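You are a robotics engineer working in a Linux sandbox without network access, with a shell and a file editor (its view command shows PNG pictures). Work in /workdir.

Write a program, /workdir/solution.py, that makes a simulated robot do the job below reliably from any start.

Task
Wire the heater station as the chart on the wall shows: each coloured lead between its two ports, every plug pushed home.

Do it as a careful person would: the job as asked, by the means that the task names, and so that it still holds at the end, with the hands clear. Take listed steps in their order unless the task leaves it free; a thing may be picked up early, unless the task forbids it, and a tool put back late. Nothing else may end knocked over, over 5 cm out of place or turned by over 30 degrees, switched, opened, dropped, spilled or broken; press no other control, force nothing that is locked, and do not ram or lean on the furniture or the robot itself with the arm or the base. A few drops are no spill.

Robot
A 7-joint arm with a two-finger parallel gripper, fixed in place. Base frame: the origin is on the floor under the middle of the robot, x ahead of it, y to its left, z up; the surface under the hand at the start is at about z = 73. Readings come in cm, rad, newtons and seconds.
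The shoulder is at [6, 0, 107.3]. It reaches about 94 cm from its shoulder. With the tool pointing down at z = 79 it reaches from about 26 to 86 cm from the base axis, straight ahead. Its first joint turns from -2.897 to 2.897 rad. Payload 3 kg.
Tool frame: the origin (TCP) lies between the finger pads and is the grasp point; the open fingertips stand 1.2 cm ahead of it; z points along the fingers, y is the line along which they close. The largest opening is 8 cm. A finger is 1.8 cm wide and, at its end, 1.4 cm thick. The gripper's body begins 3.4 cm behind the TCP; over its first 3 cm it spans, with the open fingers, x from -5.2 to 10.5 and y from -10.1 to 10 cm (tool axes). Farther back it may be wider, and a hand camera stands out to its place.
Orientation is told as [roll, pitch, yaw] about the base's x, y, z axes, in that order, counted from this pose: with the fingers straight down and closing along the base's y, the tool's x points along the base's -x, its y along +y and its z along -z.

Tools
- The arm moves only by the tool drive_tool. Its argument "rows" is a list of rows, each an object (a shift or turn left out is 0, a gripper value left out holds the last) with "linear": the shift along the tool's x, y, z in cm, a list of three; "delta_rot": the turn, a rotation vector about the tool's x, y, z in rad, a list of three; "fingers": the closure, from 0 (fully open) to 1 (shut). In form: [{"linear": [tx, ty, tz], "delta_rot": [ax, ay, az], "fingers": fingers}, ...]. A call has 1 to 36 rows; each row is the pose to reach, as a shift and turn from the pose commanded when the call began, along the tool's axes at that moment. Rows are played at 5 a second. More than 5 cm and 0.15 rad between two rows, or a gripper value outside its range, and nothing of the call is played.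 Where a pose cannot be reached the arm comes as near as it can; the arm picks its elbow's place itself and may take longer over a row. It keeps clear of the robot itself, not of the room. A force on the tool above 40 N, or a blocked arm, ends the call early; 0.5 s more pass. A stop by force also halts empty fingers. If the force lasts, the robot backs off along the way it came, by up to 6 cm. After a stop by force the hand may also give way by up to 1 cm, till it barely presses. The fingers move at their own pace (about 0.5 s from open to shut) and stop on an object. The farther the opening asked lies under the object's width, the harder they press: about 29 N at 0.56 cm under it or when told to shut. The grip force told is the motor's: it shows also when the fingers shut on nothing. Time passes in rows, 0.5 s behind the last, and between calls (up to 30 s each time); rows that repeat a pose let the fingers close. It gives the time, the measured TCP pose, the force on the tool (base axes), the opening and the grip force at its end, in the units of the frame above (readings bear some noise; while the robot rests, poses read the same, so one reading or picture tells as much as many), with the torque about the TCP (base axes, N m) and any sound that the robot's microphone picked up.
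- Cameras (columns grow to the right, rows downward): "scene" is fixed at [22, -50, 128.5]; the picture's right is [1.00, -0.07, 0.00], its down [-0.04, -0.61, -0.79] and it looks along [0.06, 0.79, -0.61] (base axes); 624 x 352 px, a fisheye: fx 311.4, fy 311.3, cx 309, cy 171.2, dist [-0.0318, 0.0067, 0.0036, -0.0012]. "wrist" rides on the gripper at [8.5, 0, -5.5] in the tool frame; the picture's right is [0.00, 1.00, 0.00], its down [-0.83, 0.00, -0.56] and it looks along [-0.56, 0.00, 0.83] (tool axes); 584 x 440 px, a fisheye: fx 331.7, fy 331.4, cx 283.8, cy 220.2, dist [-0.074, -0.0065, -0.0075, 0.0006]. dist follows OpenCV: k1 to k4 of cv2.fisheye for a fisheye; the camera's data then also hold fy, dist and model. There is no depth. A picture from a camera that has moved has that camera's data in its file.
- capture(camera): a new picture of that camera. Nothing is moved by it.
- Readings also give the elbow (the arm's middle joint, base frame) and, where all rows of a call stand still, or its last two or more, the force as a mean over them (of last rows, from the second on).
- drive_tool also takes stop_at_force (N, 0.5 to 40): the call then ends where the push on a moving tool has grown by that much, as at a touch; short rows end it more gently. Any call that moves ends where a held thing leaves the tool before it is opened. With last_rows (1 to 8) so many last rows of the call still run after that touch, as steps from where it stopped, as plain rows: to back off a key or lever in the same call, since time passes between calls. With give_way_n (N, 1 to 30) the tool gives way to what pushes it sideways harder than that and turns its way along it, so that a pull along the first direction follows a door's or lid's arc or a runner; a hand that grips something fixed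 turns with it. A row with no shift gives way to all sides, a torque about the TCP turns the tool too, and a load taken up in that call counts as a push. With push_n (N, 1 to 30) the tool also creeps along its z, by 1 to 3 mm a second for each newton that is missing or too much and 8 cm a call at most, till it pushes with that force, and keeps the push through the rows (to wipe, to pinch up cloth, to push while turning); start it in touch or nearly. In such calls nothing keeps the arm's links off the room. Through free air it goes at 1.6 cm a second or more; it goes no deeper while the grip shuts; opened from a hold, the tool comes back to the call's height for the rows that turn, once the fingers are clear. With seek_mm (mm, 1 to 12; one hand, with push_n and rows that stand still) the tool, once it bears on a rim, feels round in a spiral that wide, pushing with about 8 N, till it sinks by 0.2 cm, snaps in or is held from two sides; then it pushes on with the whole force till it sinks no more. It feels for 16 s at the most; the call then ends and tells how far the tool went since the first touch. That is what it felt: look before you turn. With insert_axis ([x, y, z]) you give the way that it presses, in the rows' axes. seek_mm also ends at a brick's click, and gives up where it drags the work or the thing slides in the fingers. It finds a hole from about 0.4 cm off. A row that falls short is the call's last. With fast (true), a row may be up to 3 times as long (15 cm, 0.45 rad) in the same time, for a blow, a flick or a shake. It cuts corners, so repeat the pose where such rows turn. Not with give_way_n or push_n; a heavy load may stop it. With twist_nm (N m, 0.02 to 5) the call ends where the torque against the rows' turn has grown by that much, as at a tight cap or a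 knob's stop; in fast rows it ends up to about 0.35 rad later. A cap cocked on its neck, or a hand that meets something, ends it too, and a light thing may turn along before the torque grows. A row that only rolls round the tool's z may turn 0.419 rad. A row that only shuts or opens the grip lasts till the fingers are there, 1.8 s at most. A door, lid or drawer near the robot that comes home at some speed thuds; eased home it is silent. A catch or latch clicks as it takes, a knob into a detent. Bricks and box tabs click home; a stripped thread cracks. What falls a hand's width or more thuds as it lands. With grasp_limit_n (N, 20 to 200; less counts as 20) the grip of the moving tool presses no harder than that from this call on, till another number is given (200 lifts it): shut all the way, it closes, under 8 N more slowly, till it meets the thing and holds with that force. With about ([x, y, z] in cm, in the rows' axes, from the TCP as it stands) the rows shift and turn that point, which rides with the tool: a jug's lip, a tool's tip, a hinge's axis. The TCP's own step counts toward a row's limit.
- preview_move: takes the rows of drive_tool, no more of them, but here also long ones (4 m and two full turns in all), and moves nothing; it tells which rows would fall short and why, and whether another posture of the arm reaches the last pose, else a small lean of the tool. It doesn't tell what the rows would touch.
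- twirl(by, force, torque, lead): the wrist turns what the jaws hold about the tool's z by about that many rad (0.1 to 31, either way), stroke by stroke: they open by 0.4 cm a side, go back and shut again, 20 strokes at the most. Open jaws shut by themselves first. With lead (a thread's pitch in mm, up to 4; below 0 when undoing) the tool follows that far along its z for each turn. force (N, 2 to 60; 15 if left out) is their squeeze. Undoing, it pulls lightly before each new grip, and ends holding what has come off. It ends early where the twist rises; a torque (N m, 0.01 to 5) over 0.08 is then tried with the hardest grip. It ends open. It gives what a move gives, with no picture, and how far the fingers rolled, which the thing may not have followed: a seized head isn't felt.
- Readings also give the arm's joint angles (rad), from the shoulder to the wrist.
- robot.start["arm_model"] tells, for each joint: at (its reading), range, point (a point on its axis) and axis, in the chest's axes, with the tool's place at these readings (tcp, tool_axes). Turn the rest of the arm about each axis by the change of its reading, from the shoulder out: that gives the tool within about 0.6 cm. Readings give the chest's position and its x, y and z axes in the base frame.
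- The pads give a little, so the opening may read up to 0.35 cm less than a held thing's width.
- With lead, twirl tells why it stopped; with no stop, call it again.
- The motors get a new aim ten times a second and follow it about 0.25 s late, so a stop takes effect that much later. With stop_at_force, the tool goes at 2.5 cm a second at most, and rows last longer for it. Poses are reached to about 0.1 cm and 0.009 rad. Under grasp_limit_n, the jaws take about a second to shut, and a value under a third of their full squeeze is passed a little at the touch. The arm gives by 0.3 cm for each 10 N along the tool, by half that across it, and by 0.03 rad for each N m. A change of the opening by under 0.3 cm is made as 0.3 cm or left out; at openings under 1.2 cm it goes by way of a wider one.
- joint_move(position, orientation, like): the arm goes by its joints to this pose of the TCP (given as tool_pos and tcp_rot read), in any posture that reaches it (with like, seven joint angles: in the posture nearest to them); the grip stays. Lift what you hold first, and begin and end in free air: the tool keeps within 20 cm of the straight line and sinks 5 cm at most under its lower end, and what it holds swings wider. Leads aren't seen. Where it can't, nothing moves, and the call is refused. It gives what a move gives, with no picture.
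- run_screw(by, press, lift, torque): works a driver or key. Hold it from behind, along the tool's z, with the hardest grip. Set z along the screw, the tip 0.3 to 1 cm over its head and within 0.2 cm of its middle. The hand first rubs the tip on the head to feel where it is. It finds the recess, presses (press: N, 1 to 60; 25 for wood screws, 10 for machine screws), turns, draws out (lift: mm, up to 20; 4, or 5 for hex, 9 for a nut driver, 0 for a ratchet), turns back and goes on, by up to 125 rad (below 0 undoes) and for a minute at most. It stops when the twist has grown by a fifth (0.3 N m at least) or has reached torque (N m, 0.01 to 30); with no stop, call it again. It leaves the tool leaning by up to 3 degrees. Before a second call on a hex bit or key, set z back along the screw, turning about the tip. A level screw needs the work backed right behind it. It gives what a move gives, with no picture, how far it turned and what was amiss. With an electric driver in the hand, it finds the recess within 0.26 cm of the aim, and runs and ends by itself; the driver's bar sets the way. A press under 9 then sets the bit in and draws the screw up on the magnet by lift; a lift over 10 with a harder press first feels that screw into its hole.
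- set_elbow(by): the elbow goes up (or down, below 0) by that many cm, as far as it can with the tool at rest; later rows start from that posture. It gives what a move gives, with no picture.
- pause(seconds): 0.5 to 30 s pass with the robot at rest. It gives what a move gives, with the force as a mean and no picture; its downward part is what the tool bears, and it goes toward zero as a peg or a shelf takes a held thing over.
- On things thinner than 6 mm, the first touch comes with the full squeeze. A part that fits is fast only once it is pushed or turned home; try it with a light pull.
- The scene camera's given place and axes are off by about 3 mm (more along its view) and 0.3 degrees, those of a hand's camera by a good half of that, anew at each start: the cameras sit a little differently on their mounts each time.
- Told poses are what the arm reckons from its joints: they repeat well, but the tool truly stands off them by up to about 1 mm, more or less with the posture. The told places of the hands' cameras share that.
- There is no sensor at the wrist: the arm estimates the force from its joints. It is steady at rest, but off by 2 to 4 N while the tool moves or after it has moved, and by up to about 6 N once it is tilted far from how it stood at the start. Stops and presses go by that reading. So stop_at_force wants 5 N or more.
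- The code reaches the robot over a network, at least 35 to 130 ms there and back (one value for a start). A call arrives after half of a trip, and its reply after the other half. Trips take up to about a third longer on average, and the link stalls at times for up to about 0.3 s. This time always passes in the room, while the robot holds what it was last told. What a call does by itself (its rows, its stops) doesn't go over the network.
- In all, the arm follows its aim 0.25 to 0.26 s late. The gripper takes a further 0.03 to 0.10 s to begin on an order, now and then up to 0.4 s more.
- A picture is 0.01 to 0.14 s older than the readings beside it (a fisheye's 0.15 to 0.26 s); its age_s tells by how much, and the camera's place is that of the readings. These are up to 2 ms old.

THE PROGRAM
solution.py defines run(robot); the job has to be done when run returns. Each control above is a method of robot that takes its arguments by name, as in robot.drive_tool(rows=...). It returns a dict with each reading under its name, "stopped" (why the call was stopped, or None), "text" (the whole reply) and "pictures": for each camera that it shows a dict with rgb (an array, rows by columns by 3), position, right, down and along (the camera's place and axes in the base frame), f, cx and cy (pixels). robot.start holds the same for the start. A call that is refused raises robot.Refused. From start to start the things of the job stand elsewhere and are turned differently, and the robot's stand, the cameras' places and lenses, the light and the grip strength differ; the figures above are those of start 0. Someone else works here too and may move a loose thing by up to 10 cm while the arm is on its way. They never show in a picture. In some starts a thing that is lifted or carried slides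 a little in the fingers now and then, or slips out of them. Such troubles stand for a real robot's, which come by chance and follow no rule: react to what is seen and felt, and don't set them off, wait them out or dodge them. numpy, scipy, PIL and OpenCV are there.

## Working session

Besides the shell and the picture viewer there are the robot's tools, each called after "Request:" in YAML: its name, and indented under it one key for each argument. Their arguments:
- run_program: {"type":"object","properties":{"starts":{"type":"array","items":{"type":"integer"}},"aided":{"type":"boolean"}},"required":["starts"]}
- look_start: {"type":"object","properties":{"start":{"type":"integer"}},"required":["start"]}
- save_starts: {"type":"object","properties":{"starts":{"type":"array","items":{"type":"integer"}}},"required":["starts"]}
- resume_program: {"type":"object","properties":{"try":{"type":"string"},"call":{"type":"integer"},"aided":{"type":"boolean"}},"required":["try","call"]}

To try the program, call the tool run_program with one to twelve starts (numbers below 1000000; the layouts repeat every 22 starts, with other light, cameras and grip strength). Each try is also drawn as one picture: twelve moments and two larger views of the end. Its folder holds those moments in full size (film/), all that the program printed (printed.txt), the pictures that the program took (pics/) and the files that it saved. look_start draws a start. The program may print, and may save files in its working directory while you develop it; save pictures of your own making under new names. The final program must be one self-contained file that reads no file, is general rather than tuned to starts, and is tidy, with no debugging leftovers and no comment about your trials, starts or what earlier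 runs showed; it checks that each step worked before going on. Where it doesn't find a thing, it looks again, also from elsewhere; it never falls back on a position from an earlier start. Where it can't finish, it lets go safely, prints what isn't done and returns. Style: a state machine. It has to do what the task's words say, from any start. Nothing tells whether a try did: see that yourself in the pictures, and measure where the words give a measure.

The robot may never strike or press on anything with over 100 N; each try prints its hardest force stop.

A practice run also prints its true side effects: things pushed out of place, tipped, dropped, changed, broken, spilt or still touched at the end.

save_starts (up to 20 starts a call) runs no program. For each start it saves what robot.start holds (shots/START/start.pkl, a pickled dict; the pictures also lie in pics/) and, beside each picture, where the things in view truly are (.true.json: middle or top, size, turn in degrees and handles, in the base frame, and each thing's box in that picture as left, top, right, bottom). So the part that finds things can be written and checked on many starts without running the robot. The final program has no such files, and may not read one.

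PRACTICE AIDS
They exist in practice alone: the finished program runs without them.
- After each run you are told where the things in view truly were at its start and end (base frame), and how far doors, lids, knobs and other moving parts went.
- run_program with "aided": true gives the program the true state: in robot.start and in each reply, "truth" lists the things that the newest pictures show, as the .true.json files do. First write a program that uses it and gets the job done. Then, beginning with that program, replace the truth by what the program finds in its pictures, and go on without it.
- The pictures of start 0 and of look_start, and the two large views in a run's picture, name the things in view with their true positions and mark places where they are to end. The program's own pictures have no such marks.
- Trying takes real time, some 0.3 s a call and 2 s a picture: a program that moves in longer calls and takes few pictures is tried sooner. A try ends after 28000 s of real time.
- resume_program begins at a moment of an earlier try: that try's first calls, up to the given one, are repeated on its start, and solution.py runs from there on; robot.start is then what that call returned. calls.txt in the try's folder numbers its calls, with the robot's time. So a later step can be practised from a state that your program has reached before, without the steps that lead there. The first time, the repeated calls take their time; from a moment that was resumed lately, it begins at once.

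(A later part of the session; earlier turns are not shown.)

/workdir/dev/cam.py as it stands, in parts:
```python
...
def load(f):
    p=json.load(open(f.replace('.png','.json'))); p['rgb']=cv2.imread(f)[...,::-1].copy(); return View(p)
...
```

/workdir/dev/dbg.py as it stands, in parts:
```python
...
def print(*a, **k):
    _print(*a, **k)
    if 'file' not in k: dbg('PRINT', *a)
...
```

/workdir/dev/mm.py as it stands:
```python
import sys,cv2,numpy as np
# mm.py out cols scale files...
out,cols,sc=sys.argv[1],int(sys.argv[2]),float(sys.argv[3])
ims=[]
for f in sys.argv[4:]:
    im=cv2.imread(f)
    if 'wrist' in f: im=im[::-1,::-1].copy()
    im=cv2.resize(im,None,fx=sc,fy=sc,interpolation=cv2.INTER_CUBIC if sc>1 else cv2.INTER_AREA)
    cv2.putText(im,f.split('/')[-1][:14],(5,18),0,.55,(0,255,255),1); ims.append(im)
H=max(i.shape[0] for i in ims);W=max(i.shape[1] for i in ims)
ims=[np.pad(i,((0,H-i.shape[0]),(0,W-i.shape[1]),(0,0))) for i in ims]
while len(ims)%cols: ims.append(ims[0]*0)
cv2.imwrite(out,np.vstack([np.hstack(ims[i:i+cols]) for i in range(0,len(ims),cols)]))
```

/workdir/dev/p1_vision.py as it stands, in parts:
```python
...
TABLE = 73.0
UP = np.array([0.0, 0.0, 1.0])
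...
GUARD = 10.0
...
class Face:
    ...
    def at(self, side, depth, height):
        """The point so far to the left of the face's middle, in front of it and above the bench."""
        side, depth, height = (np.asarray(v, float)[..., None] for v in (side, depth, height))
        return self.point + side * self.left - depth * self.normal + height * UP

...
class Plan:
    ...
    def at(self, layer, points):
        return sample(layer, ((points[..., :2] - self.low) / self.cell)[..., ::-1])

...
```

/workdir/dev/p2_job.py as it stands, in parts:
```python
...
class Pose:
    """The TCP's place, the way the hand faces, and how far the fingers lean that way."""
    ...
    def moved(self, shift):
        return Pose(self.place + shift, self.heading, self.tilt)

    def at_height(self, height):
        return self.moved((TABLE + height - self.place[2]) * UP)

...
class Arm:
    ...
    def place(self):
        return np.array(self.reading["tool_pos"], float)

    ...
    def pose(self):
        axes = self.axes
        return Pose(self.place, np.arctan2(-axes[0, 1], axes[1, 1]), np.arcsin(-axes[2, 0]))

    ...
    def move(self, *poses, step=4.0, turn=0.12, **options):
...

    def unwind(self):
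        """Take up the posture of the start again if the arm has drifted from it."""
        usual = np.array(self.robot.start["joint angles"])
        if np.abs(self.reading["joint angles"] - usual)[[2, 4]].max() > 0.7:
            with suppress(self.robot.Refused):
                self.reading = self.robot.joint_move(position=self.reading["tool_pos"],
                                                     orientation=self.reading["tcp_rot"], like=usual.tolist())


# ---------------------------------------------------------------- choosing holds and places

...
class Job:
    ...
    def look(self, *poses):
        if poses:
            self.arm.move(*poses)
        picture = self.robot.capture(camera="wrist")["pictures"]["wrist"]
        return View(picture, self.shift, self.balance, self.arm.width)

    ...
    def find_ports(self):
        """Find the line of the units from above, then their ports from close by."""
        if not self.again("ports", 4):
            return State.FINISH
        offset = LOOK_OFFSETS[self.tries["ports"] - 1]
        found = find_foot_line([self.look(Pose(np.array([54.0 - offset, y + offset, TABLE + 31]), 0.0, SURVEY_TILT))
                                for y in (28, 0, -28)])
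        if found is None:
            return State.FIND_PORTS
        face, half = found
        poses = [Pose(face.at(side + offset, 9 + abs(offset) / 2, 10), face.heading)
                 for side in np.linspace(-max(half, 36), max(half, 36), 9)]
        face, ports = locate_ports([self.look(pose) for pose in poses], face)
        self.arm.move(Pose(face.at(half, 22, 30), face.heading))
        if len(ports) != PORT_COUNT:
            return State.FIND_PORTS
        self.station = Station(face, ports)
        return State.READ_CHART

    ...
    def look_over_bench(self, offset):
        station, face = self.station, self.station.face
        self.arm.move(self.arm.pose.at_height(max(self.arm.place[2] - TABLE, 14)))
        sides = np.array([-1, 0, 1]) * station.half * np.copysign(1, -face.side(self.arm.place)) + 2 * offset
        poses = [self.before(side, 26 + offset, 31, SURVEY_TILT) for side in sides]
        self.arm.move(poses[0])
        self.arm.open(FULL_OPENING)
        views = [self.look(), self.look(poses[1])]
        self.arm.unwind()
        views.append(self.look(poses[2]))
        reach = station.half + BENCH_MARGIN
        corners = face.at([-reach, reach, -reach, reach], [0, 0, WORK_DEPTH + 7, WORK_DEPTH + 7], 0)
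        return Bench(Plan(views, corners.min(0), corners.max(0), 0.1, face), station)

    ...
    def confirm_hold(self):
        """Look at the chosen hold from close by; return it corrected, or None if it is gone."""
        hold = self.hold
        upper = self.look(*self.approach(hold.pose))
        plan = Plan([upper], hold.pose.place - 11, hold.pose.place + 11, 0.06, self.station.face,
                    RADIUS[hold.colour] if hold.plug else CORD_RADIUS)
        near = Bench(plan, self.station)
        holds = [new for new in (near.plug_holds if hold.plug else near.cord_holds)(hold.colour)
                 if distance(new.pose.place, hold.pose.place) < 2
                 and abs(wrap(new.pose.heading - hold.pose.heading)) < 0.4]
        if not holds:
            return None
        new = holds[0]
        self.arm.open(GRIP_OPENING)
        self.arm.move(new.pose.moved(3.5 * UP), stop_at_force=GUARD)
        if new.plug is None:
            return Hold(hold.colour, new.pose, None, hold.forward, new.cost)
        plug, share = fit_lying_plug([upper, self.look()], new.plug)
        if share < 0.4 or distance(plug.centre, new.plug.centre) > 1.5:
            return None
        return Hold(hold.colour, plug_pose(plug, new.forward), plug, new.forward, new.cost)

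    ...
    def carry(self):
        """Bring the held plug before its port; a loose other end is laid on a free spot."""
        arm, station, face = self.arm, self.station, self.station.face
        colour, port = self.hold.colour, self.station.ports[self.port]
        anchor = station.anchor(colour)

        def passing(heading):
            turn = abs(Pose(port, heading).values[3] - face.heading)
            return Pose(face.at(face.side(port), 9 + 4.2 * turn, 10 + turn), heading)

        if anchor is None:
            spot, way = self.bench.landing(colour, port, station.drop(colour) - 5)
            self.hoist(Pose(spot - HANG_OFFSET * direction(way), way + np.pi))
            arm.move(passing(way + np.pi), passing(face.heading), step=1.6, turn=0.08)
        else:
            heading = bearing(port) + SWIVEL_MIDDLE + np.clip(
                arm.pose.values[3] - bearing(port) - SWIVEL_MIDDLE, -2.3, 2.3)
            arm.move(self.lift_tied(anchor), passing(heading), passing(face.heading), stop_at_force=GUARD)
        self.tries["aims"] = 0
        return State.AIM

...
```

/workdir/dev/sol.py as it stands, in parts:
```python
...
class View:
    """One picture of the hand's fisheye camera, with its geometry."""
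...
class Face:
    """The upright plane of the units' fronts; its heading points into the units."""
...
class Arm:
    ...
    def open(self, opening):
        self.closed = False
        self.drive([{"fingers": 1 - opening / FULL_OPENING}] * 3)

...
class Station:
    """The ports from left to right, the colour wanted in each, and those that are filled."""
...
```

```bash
                   for t in (-0.3, 0.3)]
        return self.centre + np.array(places) @ direction([self.heading, self.heading + np.pi / 2])

''',1)
s=s.replace('''    def cord(self, colour):
        """Points along the cord of this colour where it runs alone, and its headings there."""
        mask = self.layers[colour] > 0.4
        labels, _ = ndimage.label(mask, np.ones((3, 3)))
        for index, box in enumerate(ndimage.find_objects(labels), 1):
            if max(part.stop - part.start for part in box) * self.cell < 4.0:
                mask[box] &= labels[box] != index
        points = self.points[mask]
''','''    def mask(self, colour, length):
        """Where this colour shows in patches of at least this length."""
        mask = self.layers[colour] > 0.45
        labels, _ = ndimage.label(mask, np.ones((3, 3)))
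        for index, box in enumerate(ndimage.find_objects(labels), 1):
            if max(part.stop - part.start for part in box) * self.cell < length:
                mask[box] &= labels[box] != index
        return mask

    def spots(self, colour):
        """Points that cover the lead of this colour."""
        stride = round(0.2 / self.cell)
        return self.points[::stride, ::stride][self.mask(colour, 1.5)[::stride, ::stride]]

    def cord(self, colour):
        """Points along the cord of this colour where it runs alone, and its headings there."""
        points = self.points[self.mask(colour, 4.0)]
''')
s=s.replace('''        others = np.max([layer for colour, layer in self.layers.items() if colour != without], axis=0)
        others = cv2.blur(others, (3, 3)) > 0.45
''','''        others = np.any([self.mask(colour, 1.5) for colour in COLOURS if colour != without], axis=0)
''')
open('p1_vision.py','w').write(s)
E
cat > dbg.py <<'E'


# ---- development tail
import pickle as _pk, time as _tm
np.set_printoptions(suppress=True, precision=2, linewidth=200)
_LOG = open('dbg.txt', 'w', buffering=1)
_N = [0, 0.0]
def dbg(*a): print(f'[{_N[0]} {_N[1]:.0f}s]', *a, file=_LOG)
_print = print
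def print(*a, **k):
    _print(*a, **k)
    if 'file' not in k: dbg('PRINT', *a)
class _Spy:
    def __init__(s, r): s.r = r; s.start = r.start; s.Refused = r.Refused; s.log = []
    def __getattr__(s, name):
        def call(**kw):
            out = getattr(s.r, name)(**kw); _N[0] += 1; _N[1] = out.get('time', _N[1])
            keep = {k: v for k, v in out.items() if k != 'pictures'}
            keep['call'] = (name, kw); keep['n'] = _N[0]; s.log.append(keep)
            if name == 'preview_move':
                if 'fall short' in out['text']: dbg('   preview', out['text'][:260].replace('\n', ' '))
            elif name != 'capture':
                if out.get('stopped') or out.get('heard') or name != 'drive_tool' or 'seek_mm' in kw:
                    dbg('   ', name, 'stopped:', str(out.get('stopped'))[:200], 'heard:', out.get('heard'), out['tool_pos'], out['force'], out['grip_width'], out['joint angles'])
            return out
        return call
def _wrapf(name, show):
    f = globals()[name]
    def g(*a, **k):
        r = f(*a, **k); dbg('  ', name, show(r, a)); return r
    globals()[name] = g
_wrapf('fit_held_plug', lambda r, a: f'{a[1]} centre {r[0]} exp {a[2]} pitch {np.degrees(r[1]):.1f} exp {np.degrees(a[3]):.1f} share {r[2]:.2f}')
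_wrapf('fit_seated_plug', lambda r, a: f'{a[1]} gap {r[0]:.2f} share {r[1]:.2f}')
_wrapf('fit_lying_plug', lambda r, a: f'{r[0].colour} {r[0].centre} h {np.degrees(r[0].heading):.0f} p {np.degrees(r[0].pitch):.1f} share {r[1]:.2f} from {a[1].centre} {np.degrees(a[1].heading):.0f}')
_wrapf('locate_ports', lambda r, a: f'{r[0]}\n{np.array(r[1]).T}')
_wrapf('find_foot_line', lambda r, a: r)
def _wrapm(cls, name, show):
    f = getattr(cls, name)
    def g(s, *a, **k):
        r = f(s, *a, **k); dbg('  ', name, show(s, r, a)); return r
    setattr(cls, name, g)
def _hs(h): return h and f'{h.colour} {"plug" if h.plug else "cord"} fwd={h.forward} {h.pose.place} h {np.degrees(wrap(h.pose.heading)):.0f} cost {h.cost:.1f}'
_wrapm(Bench, 'lane', lambda s, r, a: r[:, :2].ravel())
_wrapm(Bench, 'landing', lambda s, r, a: f'{r[0][:2]} {np.degrees(r[1]):.0f}')
_wrapm(Job, 'sink_to', lambda s, r, a: f'{r:.2f} {s.arm.place} j {s.arm.reading["joint angles"]}')
_wrapm(Job, 'look_over_bench', lambda s, r, a: ' '.join(f'{c}:' + ','.join(f'({p.centre[0]:.0f} {p.centre[1]:.0f} h{np.degrees(p.heading):.0f} s{p.score:.1f})' for p in ps) for c, ps in r.plugs.items() if s.station.open_ports(c)))
_nudge = Arm.nudge
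_TR = []
def _n2(s, shift):
    f = _nudge(s, shift); _TR.append((s.place, f, s.clicked)); return f
Arm.nudge = _n2
def _state(name):
    f = getattr(Job, name)
    def g(s):
        _TR.clear(); t = _tm.process_time(); r = f(s); extra = ''
        if name == 'survey' and r is State.GRASP: extra = f'{_hs(s.hold)} port {s.port}'
        if name == 'grasp': extra = f'w {s.arm.width} fz ' + ' '.join(f'{q[1][2] - _TR[0][1][2]:.0f}' for q in _TR)
        if name == 'calibrate': extra = f'{s.shift} {s.balance}'
        if name == 'push':
            off = s.gap() + s.arm.place[0]
            extra = ' '.join(f'{off - q[0][0]:.2f}:{(_TR[0][1] - q[1])[0]:.0f}{"*" * q[2]}' for q in _TR) + f' lat {(_TR[-2][1] - _TR[0][1])[1:]}'
        dbg(name.upper(), '->', r.name, extra, f'cpu {_tm.process_time() - t:.1f}')
        return r
    setattr(Job, name, g)
for _s in State:
    if _s is not State.DONE: _state(_s.name.lower())
def run(robot):
    spy = _Spy(robot); job = Job(spy)
    try: job.run()
    finally:
        st = job.station
        _pk.dump({'log': spy.log, 'shift': job.shift, 'balance': job.balance,
                  'station': st and (st.face.point, st.face.heading, st.ports, st.colours)}, open('log.pkl', 'wb'))
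E
cat > build.sh <<'E'
#!/bin/bash
cd /workdir/dev
cat p1_vision.py p2_job.py > sol.py
if [ "$1" = final ]; then cp sol.py ../solution.py; else cat sol.py dbg.py > ../solution.py; fi
python -c "import sol" && python -m pyflakes sol.py 2>/dev/null; wc -l sol.py
E
chmod +x build.sh; ./build.sh
cat > tv3.py <<'E'
from sol import *
import pickle,time
np.set_printoptions(suppress=True,precision=2,linewidth=170)
for s in (0,1,4,5):
    log=[r for r in pickle.load(open(f'../runs/006_start{s}/log.pkl','rb')) if r.get('pictures')]
    P=[r['pictures']['wrist'] for r in log]
    shift=camera_shift(View(P[1],np.zeros(3),np.ones(3),8.0))
    v=View(P[1],shift,np.ones(3),8.); ref=np.median(v.rgb[20:200,150:430].reshape(-1,3),0); bal=ref/ref.mean()
    V=[View(p,shift,bal,8.) for p in P]
    face,half=find_foot_line(V[:3])
    pw=face.point+[0,5,4.2]
    ports=[pw+[0,o,0] for o in (27.6,21.6,10.4,5.2,0,-5.2,-10.4,-21.5,-27.5,-38.4)]
    st=Station(face_through(np.array(ports)),ports,read_chart(V[3],face)); face=st.face
    reach = st.half + BENCH_MARGIN
    corners = face.at([-reach, reach, -reach, reach], [0, 0, WORK_DEPTH + 7, WORK_DEPTH + 7], 0)
    t=time.time(); b=Bench(Plan(V[:3],corners.min(0),corners.max(0),0.1,face),st); print(s,'bench',time.time()-t)
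    for c in COLOURS:
        t=time.time(); ph=b.plug_holds(c); ch=b.cord_holds(c)
        print(' ',c,len(b.spots[c]),b.crowds(c),[(h.forward,round(h.cost,1)) for h in ph],len(ch),ch and (ch[0].pose.place,round(np.degrees(ch[0].pose.heading)),round(ch[0].cost,1)),b.lane(c)[:,:2].ravel(),b.landing(c,ports[st.open_ports(c)[-1]],st.drop(c)-5),round(time.time()-t,1))
E
python tv3.py
```

```text
1367 sol.py
0 bench 0.7699704170227051
  red 1065 True [] 5 (array([ 74.78, -23.53,  74.51]), 342, np.float64(17.1)) [55.33  3.79 40.99 47.91] (array([43.3, 33.3, 73. ]), np.float64(2.600540585471551)) 0.1
  blue 910 True [] 336 (array([69.01, 20.33, 74.51]), 315, np.float64(12.2)) [ 46.98 -44.29  37.35   0.99] (array([51.9 , 10.69, 73.  ]), np.float64(2.2863813201125716)) 0.3
  yellow 740 True [(True, np.float64(0.0)), (True, np.float64(0.1)), (False, np.float64(3.0)), (False, np.float64(3.1))] 724 (array([ 63.45, -32.15,  74.51]), 90, np.float64(10.0)) [55.46  8.11 37.86 38.59] (array([50.41, 26.72, 73.  ]), np.float64(2.8099800957108707)) 0.5
  green 614 True [(True, np.float64(0.2)), (False, np.float64(4.6))] 579 (array([67.53, 43.14, 74.51]), 312, np.float64(10.0)) [ 44.31 -31.32  37.01   3.02] (array([57.11,  5.78, 73.  ]), np.float64(2.3911010752322315)) 0.4
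  white 1053 True [(True, np.float64(0.4)), (True, np.float64(0.4)), (False, np.float64(3.3)), (False, np.float64(3.4))] 1432 (array([55.31, -7.21, 74.51]), 119, np.float64(10.0)) [ 47.9  -45.18  54.42  16.88] (array([38.81, 10.16, 73.  ]), np.float64(2.3387411976724017)) 0.8
1 bench 0.6761763095855713
  red 897 True [] 778 (array([ 68.44, -20.33,  74.51]), 51, np.float64(10.2)) [39.76 -4.21 54.1  39.91] (array([43.57, 27.8 , 73.  ]), np.float64(2.6005405854715518)) 0.5
  blue 815 True [(True, np.float64(0.5)), (False, np.float64(3.5))] 542 (array([63.82, -0.03, 74.51]), 104, np.float64(10.0)) [ 37.01 -37.67  41.85   8.37] (array([42.57, -6.88, 73.  ]), np.float64(2.652900463031382)) 0.5
  yellow 674 False [(True, np.float64(0.0)), (True, np.float64(0.0)), (False, np.float64(4.1)), (False, np.float64(4.2))] 823 (array([ 53.04, -34.64,  74.51]), 56, np.float64(10.0)) [41.27  1.77 55.59 33.93] (array([54.28, 28.45, 73.  ]), np.float64(2.548180707911722)) 0.5
  green 556 True [] 376 (array([63.94, 24.2 , 74.51]), 92, np.float64(11.4)) [ 37.6  -32.1   41.27   2.8 ] (array([ 50.77, -10.71,  73.  ]), np.float64(2.8099800957108716)) 0.4
  white 929 True [(True, np.float64(2.3)), (False, np.float64(3.3)), (False, np.float64(3.3))] 598 (array([56.49,  1.45, 74.51]), 66, np.float64(10.0)) [ 36.17 -48.18  42.69  13.88] (array([39.08,  4.66, 73.  ]), np.float64(2.3387411976724026)) 0.6
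4 bench 0.6951577663421631
  red 953 True [] 96 (array([ 69.45, -24.32,  74.51]), 61, np.float64(14.3)) [36.45 -7.96 50.78 36.16] (array([38.28, 11.74, 73.  ]), np.float64(2.91469985083053)) 0.2
  blue 815 True [(True, np.float64(1.4)), (False, np.float64(5.1))] 308 (array([68.16, 10.19, 74.51]), 292, np.float64(11.0)) [ 42.12 -41.55  42.12   4.75] (array([44.53, -6.84, 73.  ]), np.float64(2.548180707911721)) 0.5
  yellow 706 False [(True, np.float64(0.0)), (True, np.float64(0.0)), (False, np.float64(3.0)), (False, np.float64(3.0))] 731 (array([ 54.76, -40.62,  74.51]), 114, np.float64(10.0)) [38.18 -2.64 49.05 30.84] (array([59.31, 30.75, 73.  ]), np.float64(2.2863813201125716)) 0.5
  green 607 False [(False, np.float64(3.0))] 107 (array([55.  , 17.51, 74.51]), 54, np.float64(10.5)) [ 42.12 -35.95  42.12  -0.85] (array([59.38, -1.22, 73.  ]), np.float64(2.2863813201125716)) 0.4
  white 1243 True [(True, np.float64(0.0)), (True, np.float64(0.0)), (False, np.float64(3.0)), (False, np.float64(3.0))] 739 (array([54.84, -8.72, 74.51]), 81, np.float64(10.0)) [ 40.35 -54.43  46.88   7.63] (array([41.03,  2.99, 73.  ]), np.float64(2.2863813201125716)) 0.7
5 bench 0.7766296863555908
  red 946 True [(True, np.float64(1.4)), (False, np.float64(5.3))] 326 (array([ 67.  , -23.19,  74.51]), 79, np.float64(10.2)) [ 39.41 -12.35  39.41  34.05] (array([39.14, 10.64, 73.  ]), np.float64(2.8623399732706996)) 0.4
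  blue 928 True [] 139 (array([69.35,  1.01, 74.51]), 284, np.float64(12.4)) [ 44.83 -44.67  39.99   1.37] (array([ 42.55, -13.88,  73.  ]), np.float64(2.65290046303138)) 0.3
  yellow 833 True [] 204 (array([ 64.99, -42.75,  74.51]), 270, np.float64(10.1)) [39.41 -6.75 39.41 28.45] (array([59.61, 27.5 , 73.  ]), np.float64(2.2863813201125707)) 0.2
  green 553 True [(True, np.float64(0.0)), (True, np.float64(0.0)), (False, np.float64(3.0)), (False, np.float64(3.0))] 760 (array([51.69, 17.52, 74.51]), 121, np.float64(10.1)) [ 52.55 -37.68  38.27  -5.62] (array([ 50.27, -19.25,  73.  ]), np.float64(2.8623399732706996)) 0.5
  white 1679 True [(True, np.float64(2.1)), (False, np.float64(3.1)), (False, np.float64(3.2))] 808 (array([53.28, -4.66, 74.51]), 57, np.float64(10.0)) [ 54.67 -57.68  48.15   4.38] (array([39.06, -2.34, 73.  ]), np.float64(2.338741197672401)) 0.6
```

Request:
run_program:
  starts: [0,1]

```text
start 0: the program ran to its end; ended at 99 s after 110 calls; force stops 0; side effects: none; picture: runs/010_start0/film.png
truly, at the start (base frame, cm): red lead middle [76.4, -14.3, 73.3]; red plug middle [73.3, -0.9, 73.8], turned -3.0 degrees; red plug middle [78.1, -0.5, 73.8], turned -155.0 degrees; yellow lead middle [61.3, -36.3, 73.3]; yellow plug middle [59.1, -26.0, 73.6], turned -64.0 degrees; yellow plug middle [63.9, -26.1, 73.6], turned -154.0 degrees; blue lead middle [71.2, 23.2, 73.3]; blue plug middle [74.0, 9.7, 73.8], turned -127.0 degrees; blue plug middle [78.4, 11.5, 73.8], turned 17.0 degrees; green lead middle [63.4, 45.3, 73.3]; green plug middle [67.8, 35.7, 73.6], turned -100.0 degrees; green plug middle [71.6, 38.7, 73.6], turned -107.0 degrees; white lead middle [48.9, 0.4, 73.3]; white plug middle [54.1, -14.5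, 73.7], turned -134.0 degrees; white plug middle [58.3, -12.3, 73.7], turned 20.0 degrees
truly, at the end (base frame, cm): red lead middle [76.4, -14.3, 73.3]; red plug middle [73.3, -0.9, 73.8], turned -3.0 degrees; red plug middle [78.1, -0.5, 73.8], turned -155.0 degrees; yellow lead middle [61.3, -36.3, 73.3]; yellow plug middle [59.1, -26.0, 73.6], turned -64.0 degrees; yellow plug middle [63.9, -26.1, 73.6], turned -154.0 degrees; blue lead middle [71.2, 23.2, 73.3]; blue plug middle [74.0, 9.7, 73.8], turned -127.0 degrees; blue plug middle [78.4, 11.5, 73.8], turned 17.0 degrees; green lead middle [63.4, 45.3, 73.3]; green plug middle [67.8, 35.7, 73.6], turned -100.0 degrees; green plug middle [71.6, 38.7, 73.6], turned -107.0 degrees; white lead middle [48.9, 0.4, 73.3]; white plug middle [54.1, -14.5, 73.7], turned -134.0 degrees; white plug middle [58.3, -12.3, 73.7], turned 20.0 degrees
truly, parts that move: brown mailer left inner wall turns from 90 (shut) to 0 (open) degrees: 0 at the start, 0 to 0 on the way, 0 at the end; brown mailer left back ear turns from 90 (shut) to 0 (open) degrees: 0 at the start, 0 to 0 on the way, 0 at the end; brown mailer left wall top turns from 90 (shut) to 0 (open) degrees: 0 at the start, 0 to 0 on the way, 0 at the end; brown mailer left outer wall turns from 90 (shut) to 0 (open) degrees: 0 at the start, 0 to 0 on the way, 0 at the end
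FIND_PORTS was cut short: the arm fell short of its aim
Not done: the ports were not found, so nothing is wired.

start 1: the program ran to its end; ended at 95 s after 108 calls; force stops 0; side effects: none; picture: runs/010_start1/film.png
truly, at the start (base frame, cm): red lead middle [67.0, -27.2, 73.3]; red plug middle [72.4, -14.4, 73.8], turned -42.0 degrees; red plug middle [76.4, -17.0, 73.8], turned -67.0 degrees; yellow lead middle [48.4, -37.0, 73.3]; yellow plug middle [52.6, -27.2, 73.6], turned -99.0 degrees; yellow plug middle [56.4, -30.1, 73.6], turned 171.0 degrees; blue lead middle [64.8, 6.8, 73.4]; blue plug middle [65.3, -7.0, 73.8], turned 8.0 degrees; blue plug middle [70.0, -6.0, 73.8], turned -165.0 degrees; green lead middle [66.7, 22.8, 73.3]; green plug middle [65.1, 12.2, 73.7], turned 81.0 degrees; green plug middle [69.6, 12.7, 73.6], turned -166.0 degrees; white lead middle [58.7, 10.6, 73.4]; white plug middle [49.5, -2.6, 73.7], turned 154.0 degrees; white plug middle [53.9, -4.1, 73.7], turned 155.0 degrees
truly, at the end (base frame, cm): red lead middle [67.0, -27.2, 73.3]; red plug middle [72.4, -14.4, 73.8], turned -42.0 degrees; red plug middle [76.4, -17.0, 73.8], turned -67.0 degrees; yellow lead middle [48.4, -37.0, 73.3]; yellow plug middle [52.6, -27.2, 73.6], turned -99.0 degrees; yellow plug middle [56.4, -30.1, 73.6], turned 171.0 degrees; blue lead middle [64.8, 6.8, 73.4]; blue plug middle [65.3, -7.0, 73.8], turned 8.0 degrees; blue plug middle [70.0, -6.0, 73.8], turned -165.0 degrees; green lead middle [66.7, 22.8, 73.3]; green plug middle [65.1, 12.2, 73.7], turned 81.0 degrees; green plug middle [69.6, 12.7, 73.6], turned -166.0 degrees; white lead middle [58.7, 10.6, 73.4]; white plug middle [49.5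, -2.6, 73.7], turned 154.0 degrees; white plug middle [53.9, -4.1, 73.7], turned 155.0 degrees
truly, parts that move: brown mailer left inner wall turns from 90 (shut) to 0 (open) degrees: 0 at the start, 0 to 0 on the way, 0 at the end
Not done: the ports were not found, so nothing is wired.
```

```bash
cd /workdir; cat runs/010_start0/dbg.txt | cut -c1-250; cat runs/010_start1/dbg.txt | head -12 | cut -c1-250; ls runs/010_start0/pics | grep wrist.png | head -20 | tr '\n' ' '; cd dev; python mm.py a.png 3 0.7 $(ls ../runs/010_start1/pics/*wrist.png | sed -n 8,16p)
```

```text
[7 6s] CALIBRATE -> FIND_PORTS [-0.11  0.16  0.09] [0.96 0.99 1.05] cpu 0.4
[13 13s]    find_foot_line (Face(point=array([79.67,  1.25, 73.  ]), heading=np.float64(0.00018125973021030639)), np.float64(36.75))
[31 26s]    locate_ports Face(point=array([79.67,  1.25, 73.  ]), heading=np.float64(0.00018125973021030639))
[]
[32 29s] FIND_PORTS -> FIND_PORTS  cpu 0.8
[38 36s]    find_foot_line (Face(point=array([79.44,  0.75, 73.  ]), heading=np.float64(0.007952574059623371)), np.float64(36.75))
[56 49s]    locate_ports Face(point=array([79.44,  0.75, 73.  ]), heading=np.float64(0.007952574059623371))
[]
[57 52s] FIND_PORTS -> FIND_PORTS  cpu 1.0
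[63 58s]    find_foot_line (Face(point=array([79.6 ,  1.25, 73.  ]), heading=np.float64(0.002600777449059546)), np.float64(36.75))
[81 70s]    locate_ports Face(point=array([79.6 ,  1.25, 73.  ]), heading=np.float64(0.002600777449059546))
[]
[82 73s] FIND_PORTS -> FIND_PORTS  cpu 0.8
[88 79s]    find_foot_line (Face(point=array([79.67,  1.  , 73.  ]), heading=np.float64(0.010882740547252976)), np.float64(37.0))
[105 91s] PRINT FIND_PORTS was cut short: the arm fell short of its aim
[107 94s] RECOVER -> FIND_PORTS  cpu 0.0
[107 94s] FIND_PORTS -> FINISH  cpu 0.0
[110 99s] PRINT Not done: the ports were not found, so nothing is wired.
[110 99s] FINISH -> DONE  cpu 0.0
[7 7s] CALIBRATE -> FIND_PORTS [-0.03  0.08 -0.11] [0.99 0.98 1.02] cpu 0.3
[13 14s]    find_foot_line (Face(point=array([80. , -3.5, 73. ]), heading=np.float64(0.0017084302697379654)), np.float64(37.5))
[31 26s]    locate_ports Face(point=array([80. , -3.5, 73. ]), heading=np.float64(0.0017084302697379654))
[]
[32 30s] FIND_PORTS -> FIND_PORTS  cpu 0.9
[38 35s]    find_foot_line (Face(point=array([80.05, -4.25, 73.  ]), heading=np.float64(0.007976202926448323)), np.float64(37.75))
[56 48s]    locate_ports Face(point=array([80.05, -4.25, 73.  ]), heading=np.float64(0.007976202926448323))
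[]
[57 51s] FIND_PORTS -> FIND_PORTS  cpu 0.9
[63 57s]    find_foot_line (Face(point=array([80.04, -3.5 , 73.  ]), heading=np.float64(0.010445386362449152)), np.float64(37.0))
[81 71s]    locate_ports Face(point=array([80.04, -3.5 , 73.  ]), heading=np.float64(0.010445386362449152))
[]
000_wrist.png 003_wrist.png 005_wrist.png 008_wrist.png 010_wrist.png 012_wrist.png 015_wrist.png 017_wrist.png 019_wrist.png 021_wrist.png 024_wrist.png 026_wrist.png 028_wrist.png 030_wrist.png 033_wrist.png 035_wrist.png 039_wrist.png 041_wrist.png 043_wrist.png 046_wrist.png 
```

View /workdir/dev/a.png

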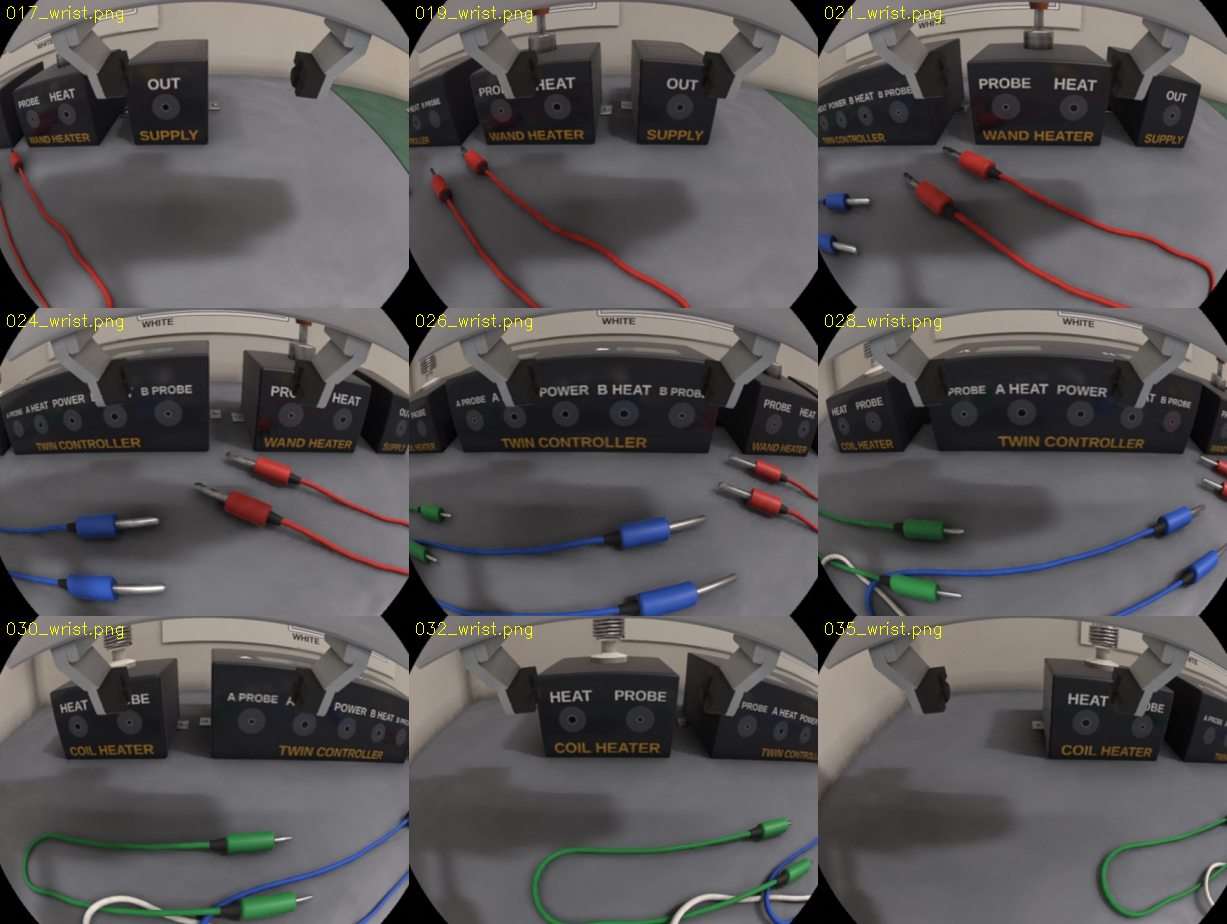

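```bash
cd /workdir/dev; cat > rp.py <<'E'
from sol import *
import pickle,json,glob
from PIL import Image
np.set_printoptions(suppress=True,precision=2,linewidth=190)
def save(f,im): cv2.imwrite(f,np.ascontiguousarray(np.clip(im,0,255).astype(np.uint8)[...,::-1]))
class Run:
    def __init__(s,name):
        s.dir=f'/workdir/runs/{name}'; d=pickle.load(open(s.dir+'/log.pkl','rb')); s.__dict__.update(d)
        files=sorted(glob.glob(s.dir+'/pics/*wrist.png'),key=lambda f:int(f.split('/')[-1].split('_')[0]))[1:]
        caps=[r for r in s.log if r['call'][0]=='capture']
        s.files={r['n']:f for r,f in zip(caps,files)}
        if s.station: s.st=Station(Face(*s.station[:2]),s.station[2],s.station[3])
    def width(s,n):
        return next((r['grip_width'] for r in s.log[:n][::-1] if 'grip_width' in r),8.0)
    def view(s,n):
        f=s.files[n]; j=json.load(open(f[:-4]+'.json')); j['rgb']=np.array(Image.open(f).convert('RGB'))
        return View(j,s.shift,s.balance,s.width(n))
    def between(s,a,b): return [n for n in s.files if a<=n<=b]
    def show(s,ns,cols=3,sc=0.7,out='a.png'):
        ims=[]
        for n in ns:
            im=cv2.resize(cv2.imread(s.files[n])[::-1,::-1].copy(),None,fx=sc,fy=sc,interpolation=cv2.INTER_AREA if sc<1 else cv2.INTER_CUBIC)
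            cv2.putText(im,str(n),(5,18),0,.6,(0,255,255),1); ims.append(im)
        while len(ims)%cols: ims.append(ims[0]*0)
        cv2.imwrite(out,np.vstack([np.hstack(ims[i:i+cols]) for i in range(0,len(ims),cols)]))
    def moves(s,a,b):
        for r in s.log[a-1:b]:
            if 'tool_pos' in r: print(r['n'],r['time'],r['call'][0],len(r['call'][1].get('rows',[])),r['tool_pos'],r['tcp_rot'],'F',r['force'],'w',r['grip_width'],r['joint angles'],r['stopped'] or '')
E
cat ../runs/010_start0/pics/003_wrist.json | head -c 600; python - <<'E'
from rp import *
r=Run('010_start0'); r.moves(95,110); print(r.log[104]['text'])
E
```

```text
{"position": [46.29, -15.02, 110.52], "right": [-0.0049, 1.0, 0.0037], "down": [0.8963, 0.0028, 0.4433], "along": [0.4433, 0.0056, -0.8963], "f": 331.7, "cx": 283.8, "cy": 220.2, "fy": 331.4, "dist": [-0.074, -0.0065, -0.0075, 0.0006], "model": "fisheye", "age_s": 0.196}95 84.7 drive_tool 3 [67.2, -1.39, 83.04] [0.002, -0.349, 0.012] F [0.9, -0.9, 1.3] w 8.0 [1.852, -1.405, -1.796, 2.082, -1.805, 1.051, 0.862] 
97 85.9 drive_tool 3 [67.04, 7.86, 83.0] [0.0, -0.349, 0.012] F [-0.6, 0.1, 0.1] w 8.0 [2.025, -1.412, -1.784, 2.072, -1.84, 1.112, 1.031] 
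99 87.2 drive_tool 3 [67.02, 17.14, 82.97] [0.0, -0.348, 0.011] F [0.0, 1.3, 1.5] w 8.0 [2.231, -1.428, -1.773, 2.004, -1.852, 1.173, 1.168] 
101 88.6 drive_tool 3 [66.89, 26.32, 83.05] [0.001, -0.348, 0.011] F [0.4, 0.2, -0.4] w 8.0 [2.452, -1.45, -1.765, 1.887, -1.852, 1.227, 1.264] 
103 89.8 drive_tool 3 [66.8, 35.59, 83.02] [0.0, -0.346, 0.011] F [0.4, 0.8, -0.1] w 8.0 [2.698, -1.478, -1.756, 1.707, -1.845, 1.274, 1.321] 
105 91.2 drive_tool 3 [66.66, 42.05, 82.98] [0.002, -0.351, 0.012] F [-0.3, -0.1, 1.0] w 8.0 [2.855, -1.721, -1.566, 1.562, -2.056, 1.468, 1.279] 
106 92.3 drive_tool 3 [66.67, 42.04, 83.0] [0.002, -0.353, 0.012] F [-0.3, 0.0, 0.9] w 8.0 [2.855, -1.721, -1.566, 1.564, -2.058, 1.468, 1.279] 
107 93.5 drive_tool 3 [66.71, 42.07, 87.04] [0.003, -0.353, 0.012] F [0.5, 0.1, -0.5] w 8.0 [2.855, -1.574, -1.604, 1.571, -1.915, 1.435, 1.299] 
108 94.7 drive_tool 3 [66.71, 42.06, 87.0] [0.003, -0.353, 0.012] F [0.5, 0.2, -0.6] w 8.0 [2.854, -1.576, -1.602, 1.569, -1.915, 1.435, 1.299] 
109 95.4 drive_tool 1 [66.71, 42.04, 87.05] [-0.005, -0.351, 0.016] F [0.0, 0.9, -0.1] w 8.0 [2.857, -1.604, -1.576, 1.567, -1.943, 1.468, 1.288] 
110 98.6 drive_tool 13 [53.08, -4.12, 105.98] [0.003, -0.005, 0.002] F [0.2, 0.5, -0.3] w 8.0 [1.611, -1.415, -1.166, 2.225, -1.196, 1.78, 0.766] 
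time: 91.2
tool_pos: [66.66, 42.05, 82.98]
tcp_rot: [0.002, -0.351, 0.012]
force: [-0.3, -0.1, 1.0]
ft_torque: [0.17, 0.01, -0.07]
grip_width: 8.0
grasp_force: 0.1
joint angles: [2.855, -1.721, -1.566, 1.562, -2.056, 1.468, 1.279]
elbow: [38.3, -0.88, 102.61]
out of reach, approached as far as the arm can: row 3 (row 3: joint 1, 2 at its end (1 is at the shoulder); short by 2.8 cm and 0.0 rad)
joints allow a turn about the tool's z of: [0.698, -4.887]
chest position: [-0.0, 0.01, 107.29]
chest axes: [[1.0, 0.0, 0.0], [0.0, 1.0, 0.0], [0.0, 0.0, 1.0]]
```

```bash
cd /workdir/dev; python - <<'E'
from rp import *
r=Run('010_start0')
for x in r.log[:95]:
    if 'tool_pos' in x: print(x['n'],x['tool_pos'],x['tcp_rot'][1],x['joint angles'],x['elbow'])
import pickle
print(pickle.load(open('../shots/0/start.pkl','rb'))['arm_model'])
E
```

```text
1 [53.22, -4.15, 106.06] 0.0 [-0.056, -0.206, -0.031, 2.33, -0.007, 1.018, -0.082] [7.59, -0.31, 139.92]
2 [53.95, -15.0, 103.99] 0.138 [-0.147, -0.028, -0.143, 2.159, -0.044, 1.143, -0.272] [13.0, -2.19, 139.11]
4 [54.08, -0.11, 103.96] 0.14 [-0.009, -0.086, 0.009, 2.229, -0.005, 1.14, 0.0] [11.49, -0.0, 139.5]
6 [54.09, 15.05, 104.0] 0.14 [0.131, -0.024, 0.159, 2.154, 0.049, 1.145, 0.272] [13.2, 2.3, 139.1]
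8 [54.01, 28.0, 104.03] 0.141 [0.25, 0.126, 0.267, 1.974, 0.038, 1.171, 0.497] [16.88, 5.01, 137.69]
10 [53.99, 0.2, 103.93] 0.14 [-0.007, -0.089, 0.009, 2.231, 0.003, 1.14, 0.0] [11.42, -0.0, 139.5]
12 [53.95, -28.06, 103.88] 0.141 [-0.265, 0.127, -0.253, 1.974, -0.037, 1.171, -0.506] [16.99, -5.11, 137.59]
14 [70.61, -35.67, 83.17] -0.347 [-0.487, 0.778, -0.024, 1.644, 0.417, 0.44, -0.846] [30.72, -13.32, 124.02]
16 [70.67, -26.38, 83.02] -0.351 [-0.368, 0.681, -0.009, 1.838, 0.426, 0.321, -0.756] [30.5, -9.49, 126.61]
18 [70.61, -17.07, 83.0] -0.353 [-0.215, 0.616, -0.019, 1.974, 0.417, 0.227, -0.625] [30.4, -5.49, 128.29]
20 [70.7, -8.07, 83.03] -0.346 [-0.007, 0.585, -0.086, 2.044, 0.389, 0.183, -0.433] [30.3, -0.9, 129.09]
22 [70.58, 1.35, 83.01] -0.346 [0.216, 0.579, -0.159, 2.072, 0.353, 0.162, -0.244] [29.79, 3.89, 129.31]
24 [70.67, 10.41, 82.98] -0.353 [0.454, 0.611, -0.26, 2.039, 0.311, 0.175, -0.037] [29.1, 8.9, 128.62]
26 [70.69, 19.67, 83.09] -0.351 [0.668, 0.672, -0.349, 1.948, 0.325, 0.239, 0.124] [27.9, 13.7, 127.18]
28 [70.57, 28.68, 82.99] -0.347 [0.82, 0.757, -0.403, 1.806, 0.286, 0.33, 0.302] [26.9, 17.7, 125.1]
30 [70.71, 38.03, 83.05] -0.347 [0.922, 0.878, -0.431, 1.581, 0.253, 0.461, 0.468] [26.29, 21.11, 121.69]
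32 [57.57, 38.07, 102.93] -0.349 [1.37, 0.262, -0.733, 2.016, -0.065, 0.654, 0.723] [14.2, 12.7, 136.21]
33 [49.98, 32.02, 104.09] 0.136 [1.274, 0.103, -0.688, 2.026, 0.155, 1.154, 0.518] [13.79, 7.61, 138.09]
35 [49.93, 4.0, 103.99] 0.14 [1.047, -0.339, -0.909, 2.349, -0.265, 1.159, 0.311] [8.81, -8.22, 138.81]
37 [50.11, -24.03, 104.05] 0.139 [1.018, -0.279, -1.426, 2.154, -0.354, 1.189, -0.227] [9.01, -10.7, 138.0]
39 [68.62, -32.09, 82.95] -0.342 [1.911, -0.946, -2.346, 1.752, -0.883, 0.503, -0.016] [21.27, -25.41, 121.09]
41 [68.57, -22.9, 83.01] -0.353 [2.014, -0.833, -2.393, 1.916, -0.956, 0.393, 0.209] [22.8, -22.4, 124.1]
43 [68.62, -13.8, 83.04] -0.347 [2.171, -0.744, -2.449, 2.012, -0.995, 0.333, 0.424] [25.09, -18.5, 126.31]
45 [68.4, -4.52, 82.98] -0.356 [2.304, -0.71, -2.447, 2.056, -1.157, 0.34, 0.721] [26.88, -15.39, 127.09]
47 [68.36, 4.68, 83.06] -0.348 [2.4, -0.744, -2.37, 2.04, -1.267, 0.438, 0.937] [28.91, -13.12, 126.59]
49 [68.35, 13.81, 82.98] -0.347 [2.527, -0.805, -2.307, 1.983, -1.339, 0.555, 1.117] [31.33, -10.4, 125.19]
51 [68.19, 23.02, 82.99] -0.346 [2.634, -0.935, -2.196, 1.88, -1.422, 0.731, 1.243] [34.01, -7.89, 122.2]
53 [68.14, 32.28, 83.09] -0.351 [2.773, -1.093, -2.096, 1.726, -1.501, 0.899, 1.312] [36.52, -4.1, 118.2]
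55 [68.12, 41.35, 82.95] -0.351 [2.861, -1.719, -1.564, 1.522, -2.053, 1.459, 1.253] [38.31, -0.71, 102.69]
57 [57.14, 37.32, 103.03] -0.351 [2.616, -1.335, -1.379, 1.937, -1.628, 1.609, 1.417] [36.32, -8.2, 116.19]
58 [58.05, 24.02, 104.08] 0.143 [2.433, -1.429, -1.283, 1.796, -1.227, 1.869, 1.162] [34.71, -14.11, 114.11]
60 [57.92, -4.03, 104.06] 0.143 [1.817, -1.412, -1.255, 1.976, -1.196, 1.899, 0.733] [21.1, -27.99, 114.8]
62 [57.9, -32.08, 104.25] 0.138 [1.599, -1.424, -1.283, 1.646, -1.379, 1.981, 0.157] [14.79, -30.71, 114.21]
64 [68.76, -39.45, 83.07] -0.349 [1.634, -1.482, -1.822, 1.529, -1.473, 0.976, -0.003] [15.98, -31.09, 108.1]
66 [68.63, -30.44, 83.0] -0.351 [1.623, -1.421, -1.847, 1.74, -1.543, 0.932, 0.223] [15.6, -31.1, 109.81]
68 [68.66, -21.08, 82.99] -0.353 [1.665, -1.382, -1.85, 1.89, -1.627, 0.925, 0.44] [16.89, -30.61, 111.0]
70 [68.56, -12.09, 82.98] -0.344 [1.751, -1.363, -1.84, 1.981, -1.695, 0.958, 0.644] [19.41, -29.38, 111.69]
72 [68.64, -2.71, 83.0] -0.353 [1.883, -1.349, -1.833, 2.028, -1.761, 0.995, 0.846] [23.19, -27.3, 112.09]
74 [68.58, 6.34, 83.06] -0.344 [2.047, -1.342, -1.827, 2.018, -1.772, 1.038, 1.005] [27.4, -24.12, 112.38]
76 [68.5, 15.66, 82.98] -0.351 [2.244, -1.361, -1.819, 1.962, -1.801, 1.101, 1.143] [31.81, -19.49, 111.89]
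78 [68.52, 24.77, 83.05] -0.351 [2.454, -1.391, -1.808, 1.852, -1.801, 1.155, 1.237] [35.41, -13.81, 111.01]
80 [68.53, 33.96, 83.02] -0.347 [2.7, -1.412, -1.813, 1.674, -1.78, 1.211, 1.302] [37.9, -6.22, 110.31]
82 [57.48, 37.81, 102.96] -0.354 [2.606, -1.189, -1.461, 1.923, -1.522, 1.47, 1.419] [35.11, -7.8, 119.9]
83 [46.98, 35.07, 104.17] 0.138 [2.552, -1.281, -1.335, 1.955, -1.077, 1.695, 1.431] [35.2, -9.91, 118.21]
85 [46.92, 6.94, 103.93] 0.145 [1.78, -1.435, -1.171, 2.325, -1.061, 1.829, 1.056] [19.91, -28.61, 114.78]
87 [46.95, -21.04, 104.16] 0.141 [1.297, -1.438, -1.19, 2.183, -1.178, 1.929, 0.419] [5.01, -31.81, 114.5]
89 [67.55, -29.19, 83.16] -0.344 [1.578, -1.473, -1.796, 1.801, -1.614, 0.995, 0.244] [14.3, -31.59, 108.61]
91 [67.39, -19.88, 82.92] -0.358 [1.621, -1.428, -1.817, 1.953, -1.696, 0.967, 0.48] [15.59, -31.11, 109.79]
93 [67.2, -10.63, 83.02] -0.349 [1.714, -1.412, -1.805, 2.044, -1.756, 1.007, 0.672] [18.4, -30.0, 110.4]
95 [67.2, -1.39, 83.04] -0.349 [1.852, -1.405, -1.796, 2.082, -1.805, 1.051, 0.862] [22.39, -28.0, 110.69]
{'at': [-0.05568, -0.2056, -0.03072, 2.32967, -0.0075, 1.0177, -0.08168], 'range': [[-2.86234, 2.86234], [-1.72788, 1.72788], [-2.86234, 2.86234], [0.10472, 3.03687], [-2.86234, 2.86234], [-0.57596, 3.12414], [-3.64774, 2.07694]], 'point': [[6.0, 0.0, 0.0], [6.0, 0.0, 0.0], [-0.44, 0.36, 30.93], [7.61, -0.34, 32.62], [44.48, -3.43, 19.45], [44.48, -3.43, 19.45], [53.25, -4.15, 8.75]], 'axis': [[0.0, 0.0, 1.0], [0.0556, 0.9985, 0.0], [-0.2038, 0.0113, 0.9789], [0.0856, 0.9963, 0.0063], [0.8479, -0.0696, -0.5256], [0.0817, 0.9967, -0.0001], [-0.0004, -0.0001, -1.0]], 'slides': [False, False, False, False, False, False, False], 'tcp': [53.24, -4.15, -1.25], 'tool_axes': [[-1.0, 0.0, 0.0004], [0.0, 1.0, -0.0001], [-0.0004, -0.0001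, -1.0]]}
```

```bash
cd /workdir/dev; python - <<'E'
s=open('p2_job.py').read()
a=s.index('    def unwind(self):'); b=s.index('# ---------------------------------------------------------------- choosing')
s=s[:a]+'''    def raise_elbow(self):
        """Bring a sagging elbow back up, before it drifts to where joints run out."""
        _, lean, roll, *_ = self.reading["joint angles"]
        if lean > 0.2 and abs(roll) > 0.2:
            with suppress(self.robot.Refused):
                self.reading = self.robot.set_elbow(by=20.0)

    def unwind(self):
        """Take up the posture of the start again if the arm has drifted from it."""
        usual = np.array(self.robot.start["joint angles"])
        if np.abs(self.reading["joint angles"] - usual)[[2, 4]].max() > 0.4:
            with suppress(self.robot.Refused):
                self.reading = self.robot.joint_move(position=self.reading["tool_pos"],
                                                     orientation=self.reading["tcp_rot"], like=usual.tolist())


'''+s[b:]
s=s.replace('''        if poses:
            self.arm.move(*poses)
        picture''','''        if poses:
            self.arm.move(*poses)
            self.arm.raise_elbow()
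        picture''')
s=s.replace("Pose(face.at(side + offset, 9 + abs(offset) / 2, 10), face.heading)","Pose(face.at(side + offset, 8 + abs(offset) / 2, 13), face.heading)")
s=s.replace('''        self.arm.move(self.arm.pose.at_height(max(self.arm.place[2] - TABLE, 14)))
        sides''','''        self.arm.move(self.arm.pose.at_height(max(self.arm.place[2] - TABLE, 14)))
        self.arm.raise_elbow()
        sides''')
s=s.replace('''        self.tries["aims"] = 0
''','''        arm.raise_elbow()
        self.tries["aims"] = 0
''')
s=s.replace('''        self.arm.move(new.pose.moved(3.5 * UP), stop_at_force=GUARD)
''','''        self.arm.move(new.pose.moved(3.5 * UP), stop_at_force=GUARD)
        self.arm.raise_elbow()
''')
open('p2_job.py','w').write(s)
E
./build.sh
```

```text
1378 sol.py
```

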